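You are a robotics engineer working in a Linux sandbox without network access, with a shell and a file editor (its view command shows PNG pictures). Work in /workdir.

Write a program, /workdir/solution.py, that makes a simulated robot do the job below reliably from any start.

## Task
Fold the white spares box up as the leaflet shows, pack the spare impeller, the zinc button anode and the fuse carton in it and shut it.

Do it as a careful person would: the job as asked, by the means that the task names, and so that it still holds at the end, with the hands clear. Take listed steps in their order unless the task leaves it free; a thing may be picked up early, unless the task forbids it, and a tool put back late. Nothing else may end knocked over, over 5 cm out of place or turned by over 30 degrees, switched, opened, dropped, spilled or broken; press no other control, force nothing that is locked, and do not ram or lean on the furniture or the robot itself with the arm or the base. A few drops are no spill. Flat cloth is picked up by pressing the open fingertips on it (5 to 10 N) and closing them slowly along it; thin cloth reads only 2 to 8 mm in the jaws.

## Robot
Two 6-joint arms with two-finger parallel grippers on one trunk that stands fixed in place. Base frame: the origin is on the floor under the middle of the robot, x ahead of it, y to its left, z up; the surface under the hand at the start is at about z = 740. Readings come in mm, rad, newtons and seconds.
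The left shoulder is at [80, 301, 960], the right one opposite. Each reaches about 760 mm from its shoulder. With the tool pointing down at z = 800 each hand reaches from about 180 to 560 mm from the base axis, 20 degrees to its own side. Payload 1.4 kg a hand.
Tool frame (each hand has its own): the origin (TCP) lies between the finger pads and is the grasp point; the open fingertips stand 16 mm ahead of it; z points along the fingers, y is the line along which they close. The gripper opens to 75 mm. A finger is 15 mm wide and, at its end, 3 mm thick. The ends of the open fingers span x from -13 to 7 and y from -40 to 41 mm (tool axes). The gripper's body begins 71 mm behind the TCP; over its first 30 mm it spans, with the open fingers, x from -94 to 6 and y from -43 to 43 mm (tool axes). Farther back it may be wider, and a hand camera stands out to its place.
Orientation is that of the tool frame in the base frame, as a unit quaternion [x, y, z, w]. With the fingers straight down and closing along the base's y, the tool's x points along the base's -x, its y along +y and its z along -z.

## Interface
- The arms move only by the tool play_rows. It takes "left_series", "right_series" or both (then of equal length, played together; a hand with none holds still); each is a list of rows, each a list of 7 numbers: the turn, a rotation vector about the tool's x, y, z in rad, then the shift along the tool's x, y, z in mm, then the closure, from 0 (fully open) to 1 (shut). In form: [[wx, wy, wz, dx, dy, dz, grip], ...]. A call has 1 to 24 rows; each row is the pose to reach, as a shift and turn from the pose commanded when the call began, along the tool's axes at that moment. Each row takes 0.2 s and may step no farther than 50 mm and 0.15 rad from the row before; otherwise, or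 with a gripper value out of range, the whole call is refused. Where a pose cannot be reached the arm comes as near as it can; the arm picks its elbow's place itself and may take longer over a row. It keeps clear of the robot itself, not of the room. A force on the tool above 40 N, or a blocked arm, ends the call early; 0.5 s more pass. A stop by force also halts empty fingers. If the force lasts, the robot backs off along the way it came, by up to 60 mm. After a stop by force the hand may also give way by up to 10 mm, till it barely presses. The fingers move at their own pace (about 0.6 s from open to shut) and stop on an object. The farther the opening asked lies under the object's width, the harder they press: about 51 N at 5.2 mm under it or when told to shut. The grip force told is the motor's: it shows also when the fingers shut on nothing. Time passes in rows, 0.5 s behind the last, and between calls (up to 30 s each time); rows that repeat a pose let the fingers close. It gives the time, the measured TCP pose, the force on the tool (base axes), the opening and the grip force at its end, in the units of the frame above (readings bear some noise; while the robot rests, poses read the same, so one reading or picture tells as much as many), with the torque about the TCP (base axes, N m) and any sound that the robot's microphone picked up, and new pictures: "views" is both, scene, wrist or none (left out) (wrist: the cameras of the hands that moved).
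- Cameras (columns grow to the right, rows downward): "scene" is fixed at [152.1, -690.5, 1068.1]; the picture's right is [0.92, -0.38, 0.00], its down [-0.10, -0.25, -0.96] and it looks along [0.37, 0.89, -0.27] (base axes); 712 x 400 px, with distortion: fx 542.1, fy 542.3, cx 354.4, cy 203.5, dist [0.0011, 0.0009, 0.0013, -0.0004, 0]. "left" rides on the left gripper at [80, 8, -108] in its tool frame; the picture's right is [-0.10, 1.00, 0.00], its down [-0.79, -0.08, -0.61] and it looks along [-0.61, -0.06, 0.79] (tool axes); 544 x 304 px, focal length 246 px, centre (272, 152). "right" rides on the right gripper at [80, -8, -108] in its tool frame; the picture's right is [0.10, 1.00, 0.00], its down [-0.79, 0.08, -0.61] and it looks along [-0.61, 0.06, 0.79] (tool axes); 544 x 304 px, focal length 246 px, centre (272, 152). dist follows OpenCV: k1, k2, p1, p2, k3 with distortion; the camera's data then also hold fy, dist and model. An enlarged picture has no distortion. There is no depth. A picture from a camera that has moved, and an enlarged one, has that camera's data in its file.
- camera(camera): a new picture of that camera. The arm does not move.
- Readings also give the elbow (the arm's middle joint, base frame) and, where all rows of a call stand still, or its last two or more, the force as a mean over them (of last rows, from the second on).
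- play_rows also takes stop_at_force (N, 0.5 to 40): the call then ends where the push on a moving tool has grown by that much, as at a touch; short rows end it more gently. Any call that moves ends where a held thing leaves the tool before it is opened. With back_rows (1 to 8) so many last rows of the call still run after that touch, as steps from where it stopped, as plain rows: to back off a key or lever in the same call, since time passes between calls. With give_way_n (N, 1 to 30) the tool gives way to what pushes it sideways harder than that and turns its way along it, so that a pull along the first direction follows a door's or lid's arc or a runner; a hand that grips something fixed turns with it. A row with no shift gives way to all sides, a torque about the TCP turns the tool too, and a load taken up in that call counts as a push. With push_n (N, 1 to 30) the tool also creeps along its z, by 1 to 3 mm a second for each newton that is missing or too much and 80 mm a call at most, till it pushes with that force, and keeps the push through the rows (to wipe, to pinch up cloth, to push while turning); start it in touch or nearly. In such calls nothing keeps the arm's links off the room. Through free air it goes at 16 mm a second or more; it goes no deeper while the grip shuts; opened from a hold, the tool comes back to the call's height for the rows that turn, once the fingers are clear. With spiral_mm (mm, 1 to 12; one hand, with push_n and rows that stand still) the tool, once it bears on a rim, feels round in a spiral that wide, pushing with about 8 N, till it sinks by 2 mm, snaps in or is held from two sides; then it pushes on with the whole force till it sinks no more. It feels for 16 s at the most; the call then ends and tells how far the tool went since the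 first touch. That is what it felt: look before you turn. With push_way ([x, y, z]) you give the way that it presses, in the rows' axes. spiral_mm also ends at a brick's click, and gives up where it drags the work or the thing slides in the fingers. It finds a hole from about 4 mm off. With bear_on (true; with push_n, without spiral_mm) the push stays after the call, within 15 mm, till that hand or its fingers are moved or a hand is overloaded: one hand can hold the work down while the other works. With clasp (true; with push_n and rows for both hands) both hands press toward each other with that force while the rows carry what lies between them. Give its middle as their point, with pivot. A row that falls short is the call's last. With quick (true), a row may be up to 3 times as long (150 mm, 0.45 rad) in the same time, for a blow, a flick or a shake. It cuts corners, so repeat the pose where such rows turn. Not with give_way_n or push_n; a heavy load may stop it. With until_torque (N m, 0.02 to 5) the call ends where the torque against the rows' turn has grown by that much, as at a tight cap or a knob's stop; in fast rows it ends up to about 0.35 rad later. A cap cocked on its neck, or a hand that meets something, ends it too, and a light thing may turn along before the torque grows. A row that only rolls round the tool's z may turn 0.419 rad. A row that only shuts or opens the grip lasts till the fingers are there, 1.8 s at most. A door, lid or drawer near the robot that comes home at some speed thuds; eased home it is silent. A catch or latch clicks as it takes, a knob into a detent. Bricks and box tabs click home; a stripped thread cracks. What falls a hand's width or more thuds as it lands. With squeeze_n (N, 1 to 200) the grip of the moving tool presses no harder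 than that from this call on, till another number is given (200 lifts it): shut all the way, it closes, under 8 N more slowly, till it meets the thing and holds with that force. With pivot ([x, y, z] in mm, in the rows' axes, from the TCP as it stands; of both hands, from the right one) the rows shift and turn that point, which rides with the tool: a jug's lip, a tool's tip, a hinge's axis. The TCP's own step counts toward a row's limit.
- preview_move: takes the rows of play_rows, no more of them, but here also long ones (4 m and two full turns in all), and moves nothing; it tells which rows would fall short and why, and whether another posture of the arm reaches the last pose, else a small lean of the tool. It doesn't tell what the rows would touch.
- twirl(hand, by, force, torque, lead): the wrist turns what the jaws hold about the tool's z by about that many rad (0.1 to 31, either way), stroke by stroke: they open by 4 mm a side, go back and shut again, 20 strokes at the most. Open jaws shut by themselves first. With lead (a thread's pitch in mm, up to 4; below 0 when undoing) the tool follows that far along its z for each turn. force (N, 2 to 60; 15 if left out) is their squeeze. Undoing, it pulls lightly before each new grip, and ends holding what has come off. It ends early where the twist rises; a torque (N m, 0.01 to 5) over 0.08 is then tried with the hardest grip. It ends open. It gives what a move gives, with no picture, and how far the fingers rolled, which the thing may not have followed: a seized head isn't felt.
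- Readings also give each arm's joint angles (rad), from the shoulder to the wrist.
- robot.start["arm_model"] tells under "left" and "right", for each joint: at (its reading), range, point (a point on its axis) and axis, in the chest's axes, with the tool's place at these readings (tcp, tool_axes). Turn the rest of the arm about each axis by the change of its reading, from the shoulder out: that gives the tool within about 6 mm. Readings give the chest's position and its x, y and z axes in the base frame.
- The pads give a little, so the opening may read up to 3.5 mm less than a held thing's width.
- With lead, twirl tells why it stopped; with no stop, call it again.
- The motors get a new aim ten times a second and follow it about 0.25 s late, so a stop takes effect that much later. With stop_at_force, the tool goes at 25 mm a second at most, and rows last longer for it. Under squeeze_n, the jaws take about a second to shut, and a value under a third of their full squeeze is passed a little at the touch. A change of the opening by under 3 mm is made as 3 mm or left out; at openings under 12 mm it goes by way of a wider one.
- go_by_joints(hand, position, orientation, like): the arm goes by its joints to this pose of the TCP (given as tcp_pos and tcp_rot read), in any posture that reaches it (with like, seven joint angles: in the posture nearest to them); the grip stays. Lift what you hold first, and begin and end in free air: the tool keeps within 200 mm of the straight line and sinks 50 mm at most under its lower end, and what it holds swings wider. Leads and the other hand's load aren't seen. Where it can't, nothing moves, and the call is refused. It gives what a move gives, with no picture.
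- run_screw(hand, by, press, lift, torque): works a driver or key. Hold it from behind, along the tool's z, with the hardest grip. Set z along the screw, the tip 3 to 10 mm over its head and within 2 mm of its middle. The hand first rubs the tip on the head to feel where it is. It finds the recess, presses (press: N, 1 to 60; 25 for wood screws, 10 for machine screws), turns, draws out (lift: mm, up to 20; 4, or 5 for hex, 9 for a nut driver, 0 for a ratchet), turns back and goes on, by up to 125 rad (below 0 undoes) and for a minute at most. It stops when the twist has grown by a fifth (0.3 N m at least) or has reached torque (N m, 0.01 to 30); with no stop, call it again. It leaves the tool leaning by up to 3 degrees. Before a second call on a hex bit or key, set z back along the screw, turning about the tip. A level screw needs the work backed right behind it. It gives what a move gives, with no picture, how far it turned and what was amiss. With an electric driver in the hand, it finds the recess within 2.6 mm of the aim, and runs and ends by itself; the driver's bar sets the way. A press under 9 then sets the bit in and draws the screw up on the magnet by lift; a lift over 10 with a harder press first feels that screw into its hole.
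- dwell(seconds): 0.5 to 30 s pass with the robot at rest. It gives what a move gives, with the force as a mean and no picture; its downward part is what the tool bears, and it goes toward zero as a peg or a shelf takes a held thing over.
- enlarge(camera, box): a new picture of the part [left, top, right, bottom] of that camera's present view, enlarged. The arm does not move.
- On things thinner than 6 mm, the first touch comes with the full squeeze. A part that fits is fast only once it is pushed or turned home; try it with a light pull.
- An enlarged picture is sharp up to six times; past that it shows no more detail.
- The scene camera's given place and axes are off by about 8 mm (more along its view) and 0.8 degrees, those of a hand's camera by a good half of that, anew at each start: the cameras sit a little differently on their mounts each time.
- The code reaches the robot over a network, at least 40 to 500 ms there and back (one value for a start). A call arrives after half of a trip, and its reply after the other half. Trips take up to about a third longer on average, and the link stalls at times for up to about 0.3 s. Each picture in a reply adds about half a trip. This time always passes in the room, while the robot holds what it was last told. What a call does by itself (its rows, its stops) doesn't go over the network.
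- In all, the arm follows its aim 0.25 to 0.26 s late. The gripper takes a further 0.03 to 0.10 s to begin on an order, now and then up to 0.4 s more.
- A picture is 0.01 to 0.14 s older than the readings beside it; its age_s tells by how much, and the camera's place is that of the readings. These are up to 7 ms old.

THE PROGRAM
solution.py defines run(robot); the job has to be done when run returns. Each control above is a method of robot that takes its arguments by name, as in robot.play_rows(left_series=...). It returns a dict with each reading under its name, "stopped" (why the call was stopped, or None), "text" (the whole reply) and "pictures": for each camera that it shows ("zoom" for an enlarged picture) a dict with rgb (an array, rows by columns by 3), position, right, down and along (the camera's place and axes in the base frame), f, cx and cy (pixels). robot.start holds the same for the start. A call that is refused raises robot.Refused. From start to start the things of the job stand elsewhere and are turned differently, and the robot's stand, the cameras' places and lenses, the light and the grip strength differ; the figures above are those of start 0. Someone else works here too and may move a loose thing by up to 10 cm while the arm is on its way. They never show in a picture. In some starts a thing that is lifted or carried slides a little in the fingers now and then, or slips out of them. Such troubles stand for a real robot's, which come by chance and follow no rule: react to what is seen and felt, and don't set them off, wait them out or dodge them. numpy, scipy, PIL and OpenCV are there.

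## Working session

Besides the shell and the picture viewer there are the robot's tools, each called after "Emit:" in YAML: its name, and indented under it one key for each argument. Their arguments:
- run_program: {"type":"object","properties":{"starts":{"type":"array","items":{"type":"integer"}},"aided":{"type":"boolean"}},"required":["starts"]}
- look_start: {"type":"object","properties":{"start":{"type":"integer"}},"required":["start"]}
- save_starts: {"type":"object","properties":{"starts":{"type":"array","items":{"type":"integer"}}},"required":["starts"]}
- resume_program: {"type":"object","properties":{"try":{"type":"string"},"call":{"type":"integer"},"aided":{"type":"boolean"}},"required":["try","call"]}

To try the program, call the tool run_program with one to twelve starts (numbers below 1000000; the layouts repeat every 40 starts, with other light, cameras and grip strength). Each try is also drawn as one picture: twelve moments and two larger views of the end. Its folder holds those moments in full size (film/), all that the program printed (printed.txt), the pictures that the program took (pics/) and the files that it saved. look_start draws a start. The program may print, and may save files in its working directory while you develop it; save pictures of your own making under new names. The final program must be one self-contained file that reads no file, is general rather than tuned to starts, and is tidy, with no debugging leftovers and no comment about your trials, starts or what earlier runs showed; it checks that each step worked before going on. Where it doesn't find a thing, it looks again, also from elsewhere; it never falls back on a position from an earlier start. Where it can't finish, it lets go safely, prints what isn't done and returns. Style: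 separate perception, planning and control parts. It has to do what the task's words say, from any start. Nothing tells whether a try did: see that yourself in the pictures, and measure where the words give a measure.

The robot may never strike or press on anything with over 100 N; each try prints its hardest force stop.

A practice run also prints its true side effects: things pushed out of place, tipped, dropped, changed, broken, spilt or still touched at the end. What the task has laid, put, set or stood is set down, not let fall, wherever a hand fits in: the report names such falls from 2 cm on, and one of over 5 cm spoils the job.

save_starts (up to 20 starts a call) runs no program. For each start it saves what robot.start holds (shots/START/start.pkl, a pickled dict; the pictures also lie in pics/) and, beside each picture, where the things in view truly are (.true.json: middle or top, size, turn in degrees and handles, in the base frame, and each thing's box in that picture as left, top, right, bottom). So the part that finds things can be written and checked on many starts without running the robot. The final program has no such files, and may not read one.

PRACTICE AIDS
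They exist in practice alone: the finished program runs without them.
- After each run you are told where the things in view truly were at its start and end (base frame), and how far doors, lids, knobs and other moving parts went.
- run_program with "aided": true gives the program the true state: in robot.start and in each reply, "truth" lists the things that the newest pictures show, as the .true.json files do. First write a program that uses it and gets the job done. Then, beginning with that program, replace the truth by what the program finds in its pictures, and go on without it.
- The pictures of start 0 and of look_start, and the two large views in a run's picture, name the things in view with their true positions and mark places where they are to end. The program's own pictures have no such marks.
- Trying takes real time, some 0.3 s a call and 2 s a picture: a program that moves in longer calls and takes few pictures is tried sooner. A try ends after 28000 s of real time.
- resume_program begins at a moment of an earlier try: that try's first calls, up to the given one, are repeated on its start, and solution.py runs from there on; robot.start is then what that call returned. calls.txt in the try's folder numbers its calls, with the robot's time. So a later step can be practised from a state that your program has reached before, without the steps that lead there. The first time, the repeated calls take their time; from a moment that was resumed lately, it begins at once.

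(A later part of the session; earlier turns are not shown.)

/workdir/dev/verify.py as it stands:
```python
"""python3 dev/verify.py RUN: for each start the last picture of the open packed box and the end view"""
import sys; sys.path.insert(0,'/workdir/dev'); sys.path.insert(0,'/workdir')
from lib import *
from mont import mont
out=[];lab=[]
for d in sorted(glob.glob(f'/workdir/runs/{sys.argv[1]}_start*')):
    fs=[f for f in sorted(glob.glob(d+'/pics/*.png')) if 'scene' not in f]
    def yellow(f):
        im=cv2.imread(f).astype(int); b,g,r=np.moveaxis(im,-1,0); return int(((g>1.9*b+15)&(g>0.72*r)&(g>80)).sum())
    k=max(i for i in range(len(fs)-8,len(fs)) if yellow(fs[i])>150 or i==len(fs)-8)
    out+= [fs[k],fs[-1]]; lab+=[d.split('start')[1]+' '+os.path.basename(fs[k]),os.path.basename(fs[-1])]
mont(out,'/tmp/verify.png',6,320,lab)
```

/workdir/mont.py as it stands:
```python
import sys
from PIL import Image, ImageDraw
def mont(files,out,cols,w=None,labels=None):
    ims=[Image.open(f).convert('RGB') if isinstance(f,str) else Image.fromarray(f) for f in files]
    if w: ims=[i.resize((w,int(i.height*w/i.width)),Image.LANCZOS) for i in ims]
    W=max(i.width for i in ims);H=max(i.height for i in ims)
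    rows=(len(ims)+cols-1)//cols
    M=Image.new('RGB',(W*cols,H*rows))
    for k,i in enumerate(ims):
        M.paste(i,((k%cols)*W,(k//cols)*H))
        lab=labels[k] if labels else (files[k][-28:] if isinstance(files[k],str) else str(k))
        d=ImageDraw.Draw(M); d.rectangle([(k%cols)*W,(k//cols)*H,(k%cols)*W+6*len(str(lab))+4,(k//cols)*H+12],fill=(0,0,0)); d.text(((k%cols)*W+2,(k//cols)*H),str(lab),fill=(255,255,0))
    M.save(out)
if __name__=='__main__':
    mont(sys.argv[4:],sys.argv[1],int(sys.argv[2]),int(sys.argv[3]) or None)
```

Emit:
run_program:
  starts: [1027,1028,1029,1030,1031,1032,1033,1034,1035,1036,1037,1038]
  aided: false

```text
start 1027: the program ran to its end; ended at 1608 s after 550 calls; force stops 0; side effects: none; picture: runs/114_start1027/film.png
truly, at the start (base frame, mm): white spares box middle [395.0, 159.0, 741.0], turned 172.0 degrees; spare impeller middle [533.0, 408.0, 751.0], turned 21.0 degrees; white spares box inside top [394.0, 158.0, 743.0], turned 172.0 degrees; zinc button anode middle [434.0, 401.0, 750.0], turned -89.0 degrees; fuse carton middle [305.0, -253.0, 750.0], turned 48.0 degrees; white spares box right lid wing middle [254.0, -27.0, 741.0], turned to 0.0 degrees (shut 90.0, open 0.0); white spares box right back ear middle [258.0, 76.0, 741.0], turned to 0.0 degrees (shut 90.0, open 0.0); white spares box lid middle [365.0, -40.0, 741.0], turned to 0.0 degrees (shut 90.0, open 0.0); white spares box back wall middle [380.0, 57.0, 741.0], turned to -0.0 degrees (shut 90.0, open 0.0); white spares box lid flap middle [352.0, -132.0, 741.0], turned to 0.0 degrees (shut 90.0, open 0.0); white spares box right side middle [273.0, 177.0, 741.0], turned to 0.0 degrees (shut 90.0, open 0.0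); white spares box left lid wing middle [476.0, -59.0, 741.0], turned to 0.0 degrees (shut 90.0, open 0.0); white spares box left back ear middle [501.0, 40.0, 741.0], turned to 0.0 degrees (shut 90.0, open 0.0); white spares box left side middle [517.0, 141.0, 741.0], turned to 0.0 degrees (shut 90.0, open 0.0); white spares box right front ear middle [288.0, 279.0, 741.0], turned to -0.0 degrees (shut 90.0, open 0.0); white spares box front wall middle [410.0, 262.0, 741.0], turned to -0.0 degrees (shut 90.0, open 0.0)
truly, at the end (base frame, mm): white spares box middle [415.0, 98.0, 741.0], turned -174.0 degrees; white spares box wall top middle [407.0, 171.0, 795.0], turned to 87.3 degrees (shut 90.0, open 0.0)
truly, parts that move: white spares box right lid wing turns from 90 (shut) to 0 (open) degrees: 0 at the start, 0 to 149.7 on the way, 89.2 at the end; white spares box right back ear turns from 90 (shut) to 0 (open) degrees: 0 at the start, -26.1 to 145.4 on the way, 89.4 at the end; white spares box lid turns from 90 (shut) to 0 (open) degrees: 0 at the start, -0.8 to 90.8 on the way, 90.8 at the end; white spares box back wall turns from 90 (shut) to 0 (open) degrees: -0 at the start, -1.3 to 90.5 on the way, 87.5 at the end; white spares box lid flap turns from 90 (shut) to 0 (open) degrees: 0 at the start, -15.7 to 123.2 on the way, 88.7 at the end; white spares box right side turns from 90 (shut) to 0 (open) degrees: 0 at the start, 0 to 145.6 on the way, 89.2 at the end; white spares box left lid wing turns from 90 (shut) to 0 (open) degrees: 0 at the start, 0 to 150.3 on the way, 89.5 at the end; white spares box left back ear turns from 90 (shut) to 0 (open) degrees: 0 at the start, -27.9 to 145.4 on the way, 89.4 at the end

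start 1028: the program ran to its end; ended at 1859 s after 605 calls; force stops 0; side effects: none; picture: runs/114_start1028/film.png
truly, at the start (base frame, mm): white spares box middle [290.0, 12.0, 741.0], turned -158.0 degrees; spare impeller middle [341.0, 291.0, 751.0], turned -137.0 degrees; white spares box inside top [291.0, 10.0, 743.0], turned -158.0 degrees; zinc button anode middle [251.0, 301.0, 750.0], turned 129.0 degrees; fuse carton middle [307.0, -373.0, 750.0], turned 71.0 degrees; white spares box left front ear middle [365.0, 153.0, 741.0], turned to -0.0 degrees (shut 90.0, open 0.0); white spares box back wall middle [329.0, -84.0, 741.0], turned to -0.0 degrees (shut 90.0, open 0.0); white spares box right back ear middle [215.0, -130.0, 741.0], turned to 0.0 degrees (shut 90.0, open 0.0); white spares box right side middle [176.0, -35.0, 741.0], turned to 0.0 degrees (shut 90.0, open 0.0); white spares box inner wall middle [229.0, 162.0, 741.0], turned to -0.0 degrees (shut 90.0, open 0.0); white spares box wall top middle [240.0, 135.0, 741.0], turned to -0.0 degrees (shut 90.0, open 0.0); white spares box front wall middle [251.0, 107.0, 741.0], turned to -0.0 degrees (shut 90.0, open 0.0); white spares box lid middle [367.0, -174.0, 741.0], turned to 0.0 degrees (shut 90.0, open 0.0); white spares box right lid wing middle [264.0, -220.0, 741.0], turned to 0.0 degrees (shut 90.0, open 0.0); white spares box left side middle [404.0, 59.0, 741.0], turned to 0.0 degrees (shut 90.0, open 0.0); white spares box left back ear middle [443.0, -36.0, 741.0], turned to 0.0 degrees (shut 90.0, open 0.0)
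truly, at the end (base frame, mm): white spares box wall top middle [379.0, 213.0, 795.0], turned to 87.2 degrees (shut 90.0, open 0.0); white spares box front wall middle [379.0, 216.0, 768.0], turned to 89.5 degrees (shut 90.0, open 0.0); white spares box lid flap middle [380.0, 205.0, 777.0], turned to 88.9 degrees (shut 90.0, open 0.0); white spares box inner wall middle [380.0, 209.0, 769.0], turned to 92.0 degrees (shut 90.0, open 0.0)
truly, parts that move: white spares box left front ear turns from 90 (shut) to 0 (open) degrees: -0 at the start, -25.5 to 146 on the way, 89.6 at the end; white spares box back wall turns from 90 (shut) to 0 (open) degrees: -0 at the start, -1.1 to 90.5 on the way, 87.5 at the end; white spares box right back ear turns from 90 (shut) to 0 (open) degrees: 0 at the start, -37 to 145.9 on the way, 89.4 at the end; white spares box right side turns from 90 (shut) to 0 (open) degrees: 0 at the start, 0 to 148.9 on the way, 89.3 at the end; white spares box inner wall turns from 90 (shut) to 0 (open) degrees: -0 at the start, -0.1 to 110.9 on the way, 92 at the end; white spares box wall top turns from 90 (shut) to 0 (open) degrees: -0 at the start, -0 to 97.7 on the way, 87.2 at the end; white spares box front wall turns from 90 (shut) to 0 (open) degrees: -0 at the start, -0.1 to 90.5 on the way, 89.5 at the end; white spares box lid turns from 90 (shut) to 0 (open) degrees: 0 at the start, -0.8 to 90.6 on the way, 90.6 at the end

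start 1029: the program ran to its end; ended at 1889 s after 725 calls; force stops 0; side effects: none; picture: runs/114_start1029/film.png
truly, at the start (base frame, mm): white spares box middle [294.0, -216.0, 741.0], turned -55.0 degrees; spare impeller middle [310.0, 36.0, 751.0], turned -51.0 degrees; white spares box inside top [295.0, -215.0, 743.0], turned -55.0 degrees; zinc button anode middle [572.0, -14.0, 750.0], turned -95.0 degrees; white spares box right front ear middle [281.0, -376.0, 741.0], turned to -0.0 degrees (shut 90.0, open 0.0); white spares box left back ear middle [307.0, -56.0, 741.0], turned to 0.0 degrees (shut 90.0, open 0.0); white spares box right side middle [365.0, -317.0, 741.0], turned to 0.0 degrees (shut 90.0, open 0.0); white spares box left lid wing middle [396.0, -6.0, 741.0], turned to 0.0 degrees (shut 90.0, open 0.0); white spares box left side middle [223.0, -115.0, 741.0], turned to 0.0 degrees (shut 90.0, open 0.0); white spares box front wall middle [210.0, -275.0, 741.0], turned to -0.0 degrees (shut 90.0, open 0.0); white spares box wall top middle [185.0, -293.0, 741.0], turned to -0.0 degrees (shut 90.0, open 0.0); white spares box inner wall middle [161.0, -310.0, 741.0], turned to -0.0 degrees (shut 90.0, open 0.0); white spares box back wall middle [378.0, -156.0, 741.0], turned to -0.0 degrees (shut 90.0, open 0.0); white spares box right back ear middle [449.0, -257.0, 741.0], turned to 0.0 degrees (shut 90.0, open 0.0); white spares box lid middle [458.0, -100.0, 741.0], turned to 0.0 degrees (shut 90.0, open 0.0); white spares box left front ear middle [139.0, -174.0, 741.0], turned to -0.0 degrees (shut 90.0, open 0.0)
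truly, at the end (base frame, mm): white spares box middle [424.0, -82.0, 741.0], turned -1.0 degrees; spare impeller middle [378.0, -107.0, 754.0], turned -41.0 degrees; white spares box inside top [424.0, -81.0, 743.0], turned -1.0 degrees; white spares box lid flap middle [428.0, 160.0, 858.0], turned to 74.1 degrees (shut 90.0, open 0.0)
truly, parts that move: white spares box right front ear turns from 90 (shut) to 0 (open) degrees: -0 at the start, -27.9 to 146.1 on the way, 89.6 at the end; white spares box left back ear turns from 90 (shut) to 0 (open) degrees: 0 at the start, -27.9 to 145.6 on the way, 86.7 at the end; white spares box right side turns from 90 (shut) to 0 (open) degrees: 0 at the start, 0 to 146.3 on the way, 89.3 at the end; white spares box left lid wing turns from 90 (shut) to 0 (open) degrees: 0 at the start, 0 to 148.9 on the way, 88.8 at the end; white spares box left side turns from 90 (shut) to 0 (open) degrees: 0 at the start, 0 to 146.6 on the way, 89.5 at the end; white spares box front wall turns from 90 (shut) to 0 (open) degrees: -0 at the start, -0.1 to 90.5 on the way, 89.5 at the end; white spares box wall top turns from 90 (shut) to 0 (open) degrees: -0 at the start, -0 to 98.1 on the way, 88.1 at the end; white spares box inner wall turns from 90 (shut) to 0 (open) degrees: -0 at the start, -0 to 110.3 on the way, 91.1 at the end
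Stopped, as the anode is not to be found. Not done: pack the anode; pack the carton; shut the box

start 1030: the program ran to its end; ended at 1848 s after 582 calls; force stops 0; side effects: none; picture: runs/114_start1030/film.png
truly, at the start (base frame, mm): white spares box middle [421.0, 84.0, 741.0], turned -165.0 degrees; spare impeller middle [551.0, 377.0, 751.0], turned 107.0 degrees; white spares box inside top [421.0, 82.0, 743.0], turned -165.0 degrees; zinc button anode middle [309.0, 287.0, 750.0], turned 75.0 degrees; fuse carton middle [573.0, -365.0, 750.0], turned 155.0 degrees; white spares box right back ear middle [327.0, -46.0, 741.0], turned to 0.0 degrees (shut 90.0, open 0.0); white spares box right side middle [301.0, 53.0, 741.0], turned to 0.0 degrees (shut 90.0, open 0.0); white spares box right lid wing middle [363.0, -142.0, 741.0], turned to 0.0 degrees (shut 90.0, open 0.0); white spares box back wall middle [446.0, -16.0, 741.0], turned to -0.0 degrees (shut 90.0, open 0.0); white spares box right front ear middle [276.0, 152.0, 741.0], turned to -0.0 degrees (shut 90.0, open 0.0); white spares box lid middle [471.0, -111.0, 741.0], turned to 0.0 degrees (shut 90.0, open 0.0); white spares box front wall middle [395.0, 184.0, 741.0], turned to -0.0 degrees (shut 90.0, open 0.0); white spares box wall top middle [387.0, 213.0, 741.0], turned to -0.0 degrees (shut 90.0, open 0.0); white spares box inner wall middle [380.0, 241.0, 741.0], turned to -0.0 degrees (shut 90.0, open 0.0); white spares box lid flap middle [494.0, -201.0, 741.0], turned to 0.0 degrees (shut 90.0, open 0.0); white spares box left front ear middle [514.0, 214.0, 741.0], turned to -0.0 degrees (shut 90.0, open 0.0)
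truly, at the end (base frame, mm): white spares box middle [413.0, 104.0, 741.0], turned -173.0 degrees
truly, parts that move: white spares box right back ear turns from 90 (shut) to 0 (open) degrees: 0 at the start, -27.9 to 146.4 on the way, 89.4 at the end; white spares box right side turns from 90 (shut) to 0 (open) degrees: 0 at the start, 0 to 146.6 on the way, 89.4 at the end; white spares box right lid wing turns from 90 (shut) to 0 (open) degrees: 0 at the start, 0 to 149.7 on the way, 89.2 at the end; white spares box back wall turns from 90 (shut) to 0 (open) degrees: -0 at the start, -0.5 to 90.5 on the way, 87.5 at the end; white spares box right front ear turns from 90 (shut) to 0 (open) degrees: -0 at the start, -28.2 to 145.6 on the way, 89.6 at the end; white spares box lid turns from 90 (shut) to 0 (open) degrees: 0 at the start, -0.3 to 91.3 on the way, 91.3 at the end; white spares box front wall turns from 90 (shut) to 0 (open) degrees: -0 at the start, -0.1 to 90.5 on the way, 89.5 at the end; white spares box wall top turns from 90 (shut) to 0 (open) degrees: -0 at the start, -1.1 to 98 on the way, 88.6 at the end
A try failed, as the inner wall does not fold down

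start 1031: the program ran to its end; ended at 1605 s after 556 calls; force stops 0; side effects: none; picture: runs/114_start1031/film.png
truly, at the start (base frame, mm): white spares box middle [327.0, 205.0, 741.0], turned 166.0 degrees; spare impeller middle [289.0, 479.0, 751.0], turned 30.0 degrees; white spares box inside top [327.0, 204.0, 743.0], turned 166.0 degrees; zinc button anode middle [372.0, 413.0, 750.0], turned -89.0 degrees; fuse carton middle [383.0, -241.0, 750.0], turned 134.0 degrees; white spares box lid middle [280.0, 10.0, 741.0], turned to 0.0 degrees (shut 90.0, open 0.0); white spares box wall top middle [359.0, 335.0, 741.0], turned to -0.0 degrees (shut 90.0, open 0.0); white spares box front wall middle [352.0, 306.0, 741.0], turned to -0.0 degrees (shut 90.0, open 0.0); white spares box inner wall middle [366.0, 363.0, 741.0], turned to -0.0 degrees (shut 90.0, open 0.0); white spares box back wall middle [303.0, 105.0, 741.0], turned to -0.0 degrees (shut 90.0, open 0.0); white spares box right front ear middle [232.0, 334.0, 741.0], turned to -0.0 degrees (shut 90.0, open 0.0); white spares box right lid wing middle [170.0, 33.0, 741.0], turned to 0.0 degrees (shut 90.0, open 0.0); white spares box lid flap middle [258.0, -81.0, 741.0], turned to 0.0 degrees (shut 90.0, open 0.0); white spares box right back ear middle [184.0, 135.0, 741.0], turned to 0.0 degrees (shut 90.0, open 0.0); white spares box left lid wing middle [388.0, -20.0, 741.0], turned to 0.0 degrees (shut 90.0, open 0.0); white spares box right side middle [208.0, 234.0, 741.0], turned to -0.0 degrees (shut 90.0, open 0.0)
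truly, at the end (base frame, mm): white spares box middle [415.0, 105.0, 741.0], turned -174.0 degrees; white spares box wall top middle [408.0, 178.0, 795.0], turned to 88.0 degrees (shut 90.0, open 0.0)
truly, parts that move: white spares box lid turns from 90 (shut) to 0 (open) degrees: 0 at the start, -2.8 to 91.2 on the way, 91.2 at the end; white spares box wall top turns from 90 (shut) to 0 (open) degrees: -0 at the start, -0 to 97.7 on the way, 88 at the end; white spares box front wall turns from 90 (shut) to 0 (open) degrees: -0 at the start, -0.1 to 90.5 on the way, 89.5 at the end; white spares box inner wall turns from 90 (shut) to 0 (open) degrees: -0 at the start, -0 to 110.3 on the way, 91.2 at the end; white spares box back wall turns from 90 (shut) to 0 (open) degrees: -0 at the start, -1 to 90.4 on the way, 87.5 at the end; white spares box right front ear turns from 90 (shut) to 0 (open) degrees: -0 at the start, -26.8 to 146 on the way, 89.6 at the end; white spares box right lid wing turns from 90 (shut) to 0 (open) degrees: 0 at the start, 0 to 151.2 on the way, 90.1 at the end; white spares box lid flap turns from 90 (shut) to 0 (open) degrees: 0 at the start, -18 to 122.8 on the way, 88.3 at the end

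start 1032: the program ran to its end; ended at 1635 s after 518 calls; force stops 0; side effects: none; picture: runs/114_start1032/film.png
truly, at the start (base frame, mm): white spares box middle [339.0, 78.0, 741.0], turned -146.0 degrees; spare impeller middle [330.0, 428.0, 751.0], turned -97.0 degrees; white spares box inside top [340.0, 77.0, 743.0], turned -146.0 degrees; zinc button anode middle [533.0, 167.0, 750.0], turned -131.0 degrees; fuse carton middle [398.0, -443.0, 750.0], turned -22.0 degrees; white spares box right back ear middle [295.0, -76.0, 741.0], turned to 0.0 degrees (shut 90.0, open 0.0); white spares box right lid wing middle [361.0, -154.0, 741.0], turned to 0.0 degrees (shut 90.0, open 0.0); white spares box back wall middle [397.0, -8.0, 741.0], turned to -0.0 degrees (shut 90.0, open 0.0); white spares box lid middle [452.0, -89.0, 741.0], turned to 0.0 degrees (shut 90.0, open 0.0); white spares box right side middle [237.0, 9.0, 741.0], turned to 0.0 degrees (shut 90.0, open 0.0); white spares box left front ear middle [384.0, 232.0, 741.0], turned to -0.0 degrees (shut 90.0, open 0.0); white spares box wall top middle [264.0, 188.0, 741.0], turned to -0.0 degrees (shut 90.0, open 0.0); white spares box front wall middle [281.0, 164.0, 741.0], turned to -0.0 degrees (shut 90.0, open 0.0); white spares box inner wall middle [248.0, 213.0, 741.0], turned to -0.0 degrees (shut 90.0, open 0.0); white spares box lid flap middle [504.0, -166.0, 741.0], turned to 0.0 degrees (shut 90.0, open 0.0); white spares box left side middle [441.0, 147.0, 741.0], turned to 0.0 degrees (shut 90.0, open 0.0)
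truly, at the end (base frame, mm): white spares box middle [413.0, 118.0, 741.0], turned -174.0 degrees; white spares box wall top middle [405.0, 191.0, 795.0], turned to 88.0 degrees (shut 90.0, open 0.0)
truly, parts that move: white spares box right back ear turns from 90 (shut) to 0 (open) degrees: 0 at the start, -27.9 to 145.5 on the way, 89.4 at the end; white spares box right lid wing turns from 90 (shut) to 0 (open) degrees: 0 at the start, 0 to 149.8 on the way, 89.3 at the end; white spares box back wall turns from 90 (shut) to 0 (open) degrees: -0 at the start, -0.6 to 90.5 on the way, 87.6 at the end; white spares box lid turns from 90 (shut) to 0 (open) degrees: 0 at the start, -0.2 to 92 on the way, 92 at the end; white spares box right side turns from 90 (shut) to 0 (open) degrees: 0 at the start, 0 to 146.8 on the way, 89.3 at the end; white spares box left front ear turns from 90 (shut) to 0 (open) degrees: -0 at the start, -27.9 to 146.1 on the way, 89.6 at the end; white spares box wall top turns from 90 (shut) to 0 (open) degrees: -0 at the start, -0 to 97.9 on the way, 88 at the end; white spares box front wall turns from 90 (shut) to 0 (open) degrees: -0 at the start, -0.1 to 90.5 on the way, 89.5 at the end

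start 1033: the program ran to its end; ended at 1538 s after 542 calls; force stops 0; side effects: none; picture: runs/114_start1033/film.png
truly, at the start (base frame, mm): white spares box middle [422.0, 195.0, 741.0], turned 176.0 degrees; spare impeller middle [339.0, 499.0, 751.0], turned -95.0 degrees; white spares box inside top [422.0, 193.0, 743.0], turned 176.0 degrees; zinc button anode middle [663.0, 465.0, 750.0], turned 50.0 degrees; fuse carton middle [398.0, -371.0, 750.0], turned 124.0 degrees; white spares box right lid wing middle [296.0, -2.0, 741.0], turned to 0.0 degrees (shut 90.0, open 0.0); white spares box right front ear middle [306.0, 305.0, 741.0], turned to -0.0 degrees (shut 90.0, open 0.0); white spares box inner wall middle [433.0, 357.0, 741.0], turned to -0.0 degrees (shut 90.0, open 0.0); white spares box wall top middle [431.0, 328.0, 741.0], turned to -0.0 degrees (shut 90.0, open 0.0); white spares box front wall middle [429.0, 298.0, 741.0], turned to -0.0 degrees (shut 90.0, open 0.0); white spares box right back ear middle [292.0, 101.0, 741.0], turned to 0.0 degrees (shut 90.0, open 0.0); white spares box lid middle [409.0, -6.0, 741.0], turned to 0.0 degrees (shut 90.0, open 0.0); white spares box right side middle [299.0, 203.0, 741.0], turned to 0.0 degrees (shut 90.0, open 0.0); white spares box lid flap middle [402.0, -99.0, 741.0], turned to 0.0 degrees (shut 90.0, open 0.0); white spares box back wall middle [415.0, 92.0, 741.0], turned to -0.0 degrees (shut 90.0, open 0.0); white spares box left front ear middle [552.0, 289.0, 741.0], turned to -0.0 degrees (shut 90.0, open 0.0)
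truly, at the end (base frame, mm): white spares box wall top middle [389.0, 196.0, 795.0], turned to 88.7 degrees (shut 90.0, open 0.0); white spares box front wall middle [389.0, 199.0, 768.0], turned to 89.5 degrees (shut 90.0, open 0.0); white spares box lid flap middle [390.0, 188.0, 776.0], turned to 88.4 degrees (shut 90.0, open 0.0); white spares box inner wall middle [390.0, 192.0, 769.0], turned to 90.6 degrees (shut 90.0, open 0.0)
truly, parts that move: white spares box right lid wing turns from 90 (shut) to 0 (open) degrees: 0 at the start, 0 to 151.1 on the way, 89.6 at the end; white spares box right front ear turns from 90 (shut) to 0 (open) degrees: -0 at the start, -31.5 to 145 on the way, 89.6 at the end; white spares box inner wall turns from 90 (shut) to 0 (open) degrees: -0 at the start, -0 to 110.6 on the way, 90.6 at the end; white spares box wall top turns from 90 (shut) to 0 (open) degrees: -0 at the start, -0 to 98.3 on the way, 88.7 at the end; white spares box front wall turns from 90 (shut) to 0 (open) degrees: -0 at the start, -0.1 to 90.5 on the way, 89.5 at the end; white spares box right back ear turns from 90 (shut) to 0 (open) degrees: 0 at the start, -30.4 to 145.7 on the way, 89.4 at the end; white spares box lid turns from 90 (shut) to 0 (open) degrees: 0 at the start, -4.5 to 91.2 on the way, 91.2 at the end; white spares box right side turns from 90 (shut) to 0 (open) degrees: 0 at the start, 0 to 147.4 on the way, 89.3 at the end

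start 1034: the program ran to its end; ended at 1764 s after 599 calls; force stops 0; side effects: none; picture: runs/114_start1034/film.png
truly, at the start (base frame, mm): white spares box middle [480.0, 103.0, 741.0], turned 157.0 degrees; spare impeller middle [503.0, 462.0, 751.0], turned -174.0 degrees; white spares box inside top [480.0, 101.0, 743.0], turned 157.0 degrees; zinc button anode middle [541.0, 367.0, 750.0], turned -130.0 degrees; fuse carton middle [597.0, -127.0, 750.0], turned 11.0 degrees; white spares box right lid wing middle [298.0, -43.0, 741.0], turned to 0.0 degrees (shut 90.0, open 0.0); white spares box right back ear middle [327.0, 55.0, 741.0], turned to 0.0 degrees (shut 90.0, open 0.0); white spares box right front ear middle [407.0, 245.0, 741.0], turned to -0.0 degrees (shut 90.0, open 0.0); white spares box right side middle [367.0, 150.0, 741.0], turned to 0.0 degrees (shut 90.0, open 0.0); white spares box lid middle [403.0, -83.0, 741.0], turned to 0.0 degrees (shut 90.0, open 0.0); white spares box back wall middle [441.0, 7.0, 741.0], turned to -0.0 degrees (shut 90.0, open 0.0); white spares box lid flap middle [367.0, -169.0, 741.0], turned to 0.0 degrees (shut 90.0, open 0.0); white spares box front wall middle [520.0, 198.0, 741.0], turned to -0.0 degrees (shut 90.0, open 0.0); white spares box wall top middle [532.0, 226.0, 741.0], turned to -0.0 degrees (shut 90.0, open 0.0); white spares box inner wall middle [543.0, 253.0, 741.0], turned to -0.0 degrees (shut 90.0, open 0.0); white spares box left lid wing middle [505.0, -129.0, 741.0], turned to 0.0 degrees (shut 90.0, open 0.0)
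truly, at the end (base frame, mm): white spares box wall top middle [390.0, 167.0, 795.0], turned to 87.4 degrees (shut 90.0, open 0.0)
truly, parts that move: white spares box right lid wing turns from 90 (shut) to 0 (open) degrees: 0 at the start, 0 to 149.5 on the way, 89.1 at the end; white spares box right back ear turns from 90 (shut) to 0 (open) degrees: 0 at the start, -26.8 to 146.4 on the way, 89.4 at the end; white spares box right front ear turns from 90 (shut) to 0 (open) degrees: -0 at the start, -27.7 to 145.3 on the way, 89.6 at the end; white spares box right side turns from 90 (shut) to 0 (open) degrees: 0 at the start, 0 to 145.9 on the way, 89.2 at the end; white spares box lid turns from 90 (shut) to 0 (open) degrees: 0 at the start, -0.3 to 90.5 on the way, 90.5 at the end; white spares box back wall turns from 90 (shut) to 0 (open) degrees: -0 at the start, -0.7 to 90.5 on the way, 87.5 at the end; white spares box lid flap turns from 90 (shut) to 0 (open) degrees: 0 at the start, -15.9 to 121.7 on the way, 88.9 at the end; white spares box front wall turns from 90 (shut) to 0 (open) degrees: -0 at the start, -0.1 to 90.5 on the way, 89.5 at the end
A try failed, as the card does not stay folded
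A try failed, as the anode is not in the jaws

start 1035: the program ran to its end; ended at 1772 s after 564 calls; force stops 0; side effects: none; picture: runs/114_start1035/film.png
truly, at the start (base frame, mm): white spares box middle [354.0, 55.0, 741.0], turned -178.0 degrees; spare impeller middle [314.0, 360.0, 751.0], turned 137.0 degrees; white spares box inside top [354.0, 53.0, 743.0], turned -178.0 degrees; zinc button anode middle [408.0, 293.0, 750.0], turned 128.0 degrees; fuse carton middle [422.0, -425.0, 750.0], turned 141.0 degrees; white spares box inner wall middle [348.0, 217.0, 741.0], turned to -0.0 degrees (shut 90.0, open 0.0); white spares box wall top middle [349.0, 188.0, 741.0], turned to -0.0 degrees (shut 90.0, open 0.0); white spares box front wall middle [350.0, 158.0, 741.0], turned to -0.0 degrees (shut 90.0, open 0.0); white spares box left front ear middle [473.0, 162.0, 741.0], turned to -0.0 degrees (shut 90.0, open 0.0); white spares box right back ear middle [234.0, -52.0, 741.0], turned to 0.0 degrees (shut 90.0, open 0.0); white spares box back wall middle [357.0, -48.0, 741.0], turned to -0.0 degrees (shut 90.0, open 0.0); white spares box right lid wing middle [248.0, -153.0, 741.0], turned to 0.0 degrees (shut 90.0, open 0.0); white spares box right front ear middle [227.0, 153.0, 741.0], turned to -0.0 degrees (shut 90.0, open 0.0); white spares box right side middle [231.0, 51.0, 741.0], turned to -0.0 degrees (shut 90.0, open 0.0); white spares box lid middle [361.0, -146.0, 741.0], turned to 0.0 degrees (shut 90.0, open 0.0); white spares box left side middle [477.0, 59.0, 741.0], turned to 0.0 degrees (shut 90.0, open 0.0)
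truly, at the end (base frame, mm): white spares box wall top middle [413.0, 179.0, 795.0], turned to 87.5 degrees (shut 90.0, open 0.0)
truly, parts that move: white spares box inner wall turns from 90 (shut) to 0 (open) degrees: -0 at the start, -0 to 111.1 on the way, 91.7 at the end; white spares box wall top turns from 90 (shut) to 0 (open) degrees: -0 at the start, -0 to 97.6 on the way, 87.5 at the end; white spares box front wall turns from 90 (shut) to 0 (open) degrees: -0 at the start, -0.1 to 90.4 on the way, 89.5 at the end; white spares box left front ear turns from 90 (shut) to 0 (open) degrees: -0 at the start, -27.9 to 146.1 on the way, 89.6 at the end; white spares box right back ear turns from 90 (shut) to 0 (open) degrees: 0 at the start, -26.4 to 145.1 on the way, 89.5 at the end; white spares box back wall turns from 90 (shut) to 0 (open) degrees: -0 at the start, -0.6 to 90.5 on the way, 87.6 at the end; white spares box right lid wing turns from 90 (shut) to 0 (open) degrees: 0 at the start, 0 to 149.9 on the way, 89.3 at the end; white spares box right front ear turns from 90 (shut) to 0 (open) degrees: -0 at the start, -27.3 to 145.1 on the way, 89.6 at the end

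start 1036: the program ran to its end; ended at 1763 s after 579 calls; force stops 0; side effects: none; picture: runs/114_start1036/film.png
truly, at the start (base frame, mm): white spares box middle [462.0, -2.0, 741.0], turned 49.0 degrees; spare impeller middle [576.0, 391.0, 751.0], turned 114.0 degrees; white spares box inside top [460.0, -1.0, 743.0], turned 49.0 degrees; zinc button anode middle [364.0, 328.0, 750.0], turned 77.0 degrees; fuse carton middle [590.0, -257.0, 750.0], turned 29.0 degrees; white spares box right lid wing middle [382.0, 217.0, 741.0], turned to 0.0 degrees (shut 90.0, open 0.0); white spares box left side middle [380.0, -95.0, 741.0], turned to 0.0 degrees (shut 90.0, open 0.0); white spares box left back ear middle [303.0, -27.0, 741.0], turned to 0.0 degrees (shut 90.0, open 0.0); white spares box lid middle [310.0, 131.0, 741.0], turned to -0.0 degrees (shut 90.0, open 0.0); white spares box lid flap middle [240.0, 192.0, 741.0], turned to -0.0 degrees (shut 90.0, open 0.0); white spares box right back ear middle [466.0, 158.0, 741.0], turned to 0.0 degrees (shut 90.0, open 0.0); white spares box back wall middle [384.0, 66.0, 741.0], turned to -0.0 degrees (shut 90.0, open 0.0); white spares box left front ear middle [457.0, -162.0, 741.0], turned to -0.0 degrees (shut 90.0, open 0.0); white spares box left lid wing middle [234.0, 48.0, 741.0], turned to 0.0 degrees (shut 90.0, open 0.0); white spares box front wall middle [539.0, -70.0, 741.0], turned to -0.0 degrees (shut 90.0, open 0.0); white spares box right side middle [543.0, 90.0, 741.0], turned to -0.0 degrees (shut 90.0, open 0.0)
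truly, at the end (base frame, mm): 
truly, parts that move: white spares box right lid wing turns from 90 (shut) to 0 (open) degrees: 0 at the start, 0 to 149.8 on the way, 89.2 at the end; white spares box left side turns from 90 (shut) to 0 (open) degrees: 0 at the start, 0 to 147 on the way, 89.4 at the end; white spares box left back ear turns from 90 (shut) to 0 (open) degrees: 0 at the start, -28.4 to 146.7 on the way, 89.6 at the end; white spares box lid turns from 90 (shut) to 0 (open) degrees: -0 at the start, -0.4 to 91.1 on the way, 91.1 at the end; white spares box lid flap turns from 90 (shut) to 0 (open) degrees: -0 at the start, -17.6 to 122.4 on the way, 89.1 at the end; white spares box right back ear turns from 90 (shut) to 0 (open) degrees: 0 at the start, -22.2 to 145.9 on the way, 89.6 at the end; white spares box back wall turns from 90 (shut) to 0 (open) degrees: -0 at the start, -1.1 to 90.5 on the way, 90 at the end; white spares box left front ear turns from 90 (shut) to 0 (open) degrees: -0 at the start, -29.7 to 146.2 on the way, 89.6 at the end

start 1037: the program ran to its end; ended at 1662 s after 552 calls; force stops 0; side effects: none; picture: runs/114_start1037/film.png
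truly, at the start (base frame, mm): white spares box middle [454.0, -30.0, 741.0], turned -143.0 degrees; spare impeller middle [611.0, 333.0, 751.0], turned 112.0 degrees; white spares box inside top [455.0, -31.0, 743.0], turned -143.0 degrees; zinc button anode middle [618.0, 234.0, 750.0], turned -72.0 degrees; fuse carton middle [448.0, -363.0, 750.0], turned -159.0 degrees; white spares box right side middle [355.0, -103.0, 741.0], turned to 0.0 degrees (shut 90.0, open 0.0); white spares box right front ear middle [294.0, -21.0, 741.0], turned to -0.0 degrees (shut 90.0, open 0.0); white spares box right back ear middle [416.0, -186.0, 741.0], turned to 0.0 degrees (shut 90.0, open 0.0); white spares box front wall middle [393.0, 53.0, 741.0], turned to -0.0 degrees (shut 90.0, open 0.0); white spares box back wall middle [516.0, -113.0, 741.0], turned to -0.0 degrees (shut 90.0, open 0.0); white spares box right lid wing middle [486.0, -261.0, 741.0], turned to 0.0 degrees (shut 90.0, open 0.0); white spares box wall top middle [375.0, 77.0, 741.0], turned to -0.0 degrees (shut 90.0, open 0.0); white spares box inner wall middle [357.0, 101.0, 741.0], turned to -0.0 degrees (shut 90.0, open 0.0); white spares box lid middle [574.0, -192.0, 741.0], turned to 0.0 degrees (shut 90.0, open 0.0); white spares box left side middle [553.0, 43.0, 741.0], turned to 0.0 degrees (shut 90.0, open 0.0); white spares box left front ear middle [492.0, 126.0, 741.0], turned to -0.0 degrees (shut 90.0, open 0.0)
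truly, at the end (base frame, mm): white spares box wall top middle [390.0, 200.0, 795.0], turned to 88.2 degrees (shut 90.0, open 0.0); white spares box front wall middle [390.0, 203.0, 768.0], turned to 89.5 degrees (shut 90.0, open 0.0); white spares box lid flap middle [391.0, 192.0, 775.0], turned to 88.1 degrees (shut 90.0, open 0.0); white spares box inner wall middle [391.0, 196.0, 769.0], turned to 91.0 degrees (shut 90.0, open 0.0)
truly, parts that move: white spares box right side turns from 90 (shut) to 0 (open) degrees: 0 at the start, 0 to 146.7 on the way, 89.4 at the end; white spares box right front ear turns from 90 (shut) to 0 (open) degrees: -0 at the start, -28.5 to 145.2 on the way, 89.6 at the end; white spares box right back ear turns from 90 (shut) to 0 (open) degrees: 0 at the start, -27.9 to 146.4 on the way, 89.4 at the end; white spares box front wall turns from 90 (shut) to 0 (open) degrees: -0 at the start, -0.1 to 90.5 on the way, 89.5 at the end; white spares box back wall turns from 90 (shut) to 0 (open) degrees: -0 at the start, -0.2 to 90.5 on the way, 87.5 at the end; white spares box right lid wing turns from 90 (shut) to 0 (open) degrees: 0 at the start, 0 to 149.2 on the way, 88.9 at the end; white spares box wall top turns from 90 (shut) to 0 (open) degrees: -0 at the start, -0 to 97.6 on the way, 88.2 at the end; white spares box inner wall turns from 90 (shut) to 0 (open) degrees: -0 at the start, -0 to 110.7 on the way, 91 at the end

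start 1038: the program ran to its end; ended at 1575 s after 537 calls; force stops 0; side effects: none; picture: runs/114_start1038/film.png
truly, at the start (base frame, mm): white spares box middle [479.0, 147.0, 741.0], turned -166.0 degrees; spare impeller middle [325.0, 467.0, 751.0], turned 86.0 degrees; white spares box inside top [480.0, 145.0, 743.0], turned -166.0 degrees; zinc button anode middle [538.0, 502.0, 750.0], turned 51.0 degrees; fuse carton middle [466.0, -329.0, 750.0], turned -126.0 degrees; white spares box right back ear middle [385.0, 17.0, 741.0], turned to 0.0 degrees (shut 90.0, open 0.0); white spares box inner wall middle [440.0, 304.0, 741.0], turned to -0.0 degrees (shut 90.0, open 0.0); white spares box wall top middle [447.0, 276.0, 741.0], turned to -0.0 degrees (shut 90.0, open 0.0); white spares box right front ear middle [335.0, 216.0, 741.0], turned to -0.0 degrees (shut 90.0, open 0.0); white spares box right lid wing middle [420.0, -79.0, 741.0], turned to 0.0 degrees (shut 90.0, open 0.0); white spares box right side middle [360.0, 117.0, 741.0], turned to 0.0 degrees (shut 90.0, open 0.0); white spares box front wall middle [454.0, 247.0, 741.0], turned to -0.0 degrees (shut 90.0, open 0.0); white spares box back wall middle [504.0, 46.0, 741.0], turned to -0.0 degrees (shut 90.0, open 0.0); white spares box left front ear middle [574.0, 276.0, 741.0], turned to -0.0 degrees (shut 90.0, open 0.0); white spares box lid middle [528.0, -49.0, 741.0], turned to 0.0 degrees (shut 90.0, open 0.0); white spares box lid flap middle [551.0, -139.0, 741.0], turned to 0.0 degrees (shut 90.0, open 0.0)
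truly, at the end (base frame, mm): white spares box wall top middle [409.0, 180.0, 795.0], turned to 88.3 degrees (shut 90.0, open 0.0)
truly, parts that move: white spares box right back ear turns from 90 (shut) to 0 (open) degrees: 0 at the start, -27.9 to 145.7 on the way, 89.4 at the end; white spares box inner wall turns from 90 (shut) to 0 (open) degrees: -0 at the start, -0.1 to 112.1 on the way, 90.9 at the end; white spares box wall top turns from 90 (shut) to 0 (open) degrees: -0 at the start, -0 to 98.2 on the way, 88.3 at the end; white spares box right front ear turns from 90 (shut) to 0 (open) degrees: -0 at the start, -28.5 to 145.7 on the way, 89.6 at the end; white spares box right lid wing turns from 90 (shut) to 0 (open) degrees: 0 at the start, 0 to 149.2 on the way, 88.9 at the end; white spares box right side turns from 90 (shut) to 0 (open) degrees: 0 at the start, 0 to 146.7 on the way, 89.4 at the end; white spares box front wall turns from 90 (shut) to 0 (open) degrees: -0 at the start, -0.1 to 90.5 on the way, 89.5 at the end; white spares box back wall turns from 90 (shut) to 0 (open) degrees: -0 at the start, -0.4 to 90.5 on the way, 87.5 at the end
```

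```bash
cd /workdir; python3 dev/verify.py 114; cat runs/114_start1029/printed.txt; ls runs/114_start1029 runs/114_start1029/pics | head -150 | tr '\n' ' '; grep -n "" runs/114_start1029/calls.txt | sed -n 1,5p
```

```text
Stopped, as the anode is not to be found. Not done: pack the anode; pack the carton; shut the box
runs/114_start1029: calls.txt film film.png pics printed.txt solution.py  runs/114_start1029/pics: 000_left.json 000_left.png 000_right.json 000_right.png 000_scene.json 000_scene.png 004_scene.json 004_scene.png 008_left.json 008_left.png 011_left.json 011_left.png 014_left.json 014_left.png 018_left.json 018_left.png 020_left.json 020_left.png 023_left.json 023_left.png 027_left.json 027_left.png 029_left.json 029_left.png 032_left.json 032_left.png 034_left.json 034_left.png 037_left.json 037_left.png 042_right.json 042_right.png 045_right.json 045_right.png 047_right.json 047_right.png 050_right.json 050_right.png 052_right.json 052_right.png 055_right.json 055_right.png 059_right.json 059_right.png 061_right.json 061_right.png 063_right.json 063_right.png 066_right.json 066_right.png 068_right.json 068_right.png 071_right.json 071_right.png 073_right.json 073_right.png 075_right.json 075_right.png 078_right.json 078_right.png 080_right.json 080_right.png 083_right.json 083_right.png 089_left.json 089_left.png 091_left.json 091_left.png 098_right.json 098_right.png 100_right.json 100_right.png 103_right.json 103_right.png 105_right.json 105_right.png 107_right.json 107_right.png 110_right.json 110_right.png 112_right.json 112_right.png 115_right.json 115_right.png 117_right.json 117_right.png 119_right.json 119_right.png 124_left.json 124_left.png 126_right.json 126_right.png 129_right.json 129_right.png 131_left.json 131_left.png 136_right.json 136_right.png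 140_left.json 140_left.png 146_right.json 146_right.png 162_right.json 162_right.png 170_left.json 170_left.png 172_left.json 172_left.png 177_left.json 177_left.png 194_right.json 194_right.png 219_right.json 219_right.png 240_right.json 240_right.png 262_right.json 262_right.png 265_right.json 265_right.png 267_right.json 267_right.png 269_right.json 269_right.png 271_right.json 271_right.png 273_right.json 273_right.png 275_right.json 275_right.png 277_right.json 277_right.png 279_right.json 279_right.png 282_right.json 282_right.png 284_right.json 284_right.png 287_left.json 287_left.png 289_left.json 1:1 4.9 s play_rows
2:2 7.7 s play_rows
3:3 7.8 s camera
4:4 13.0 s play_rows
5:5 16.6 s play_rows
```

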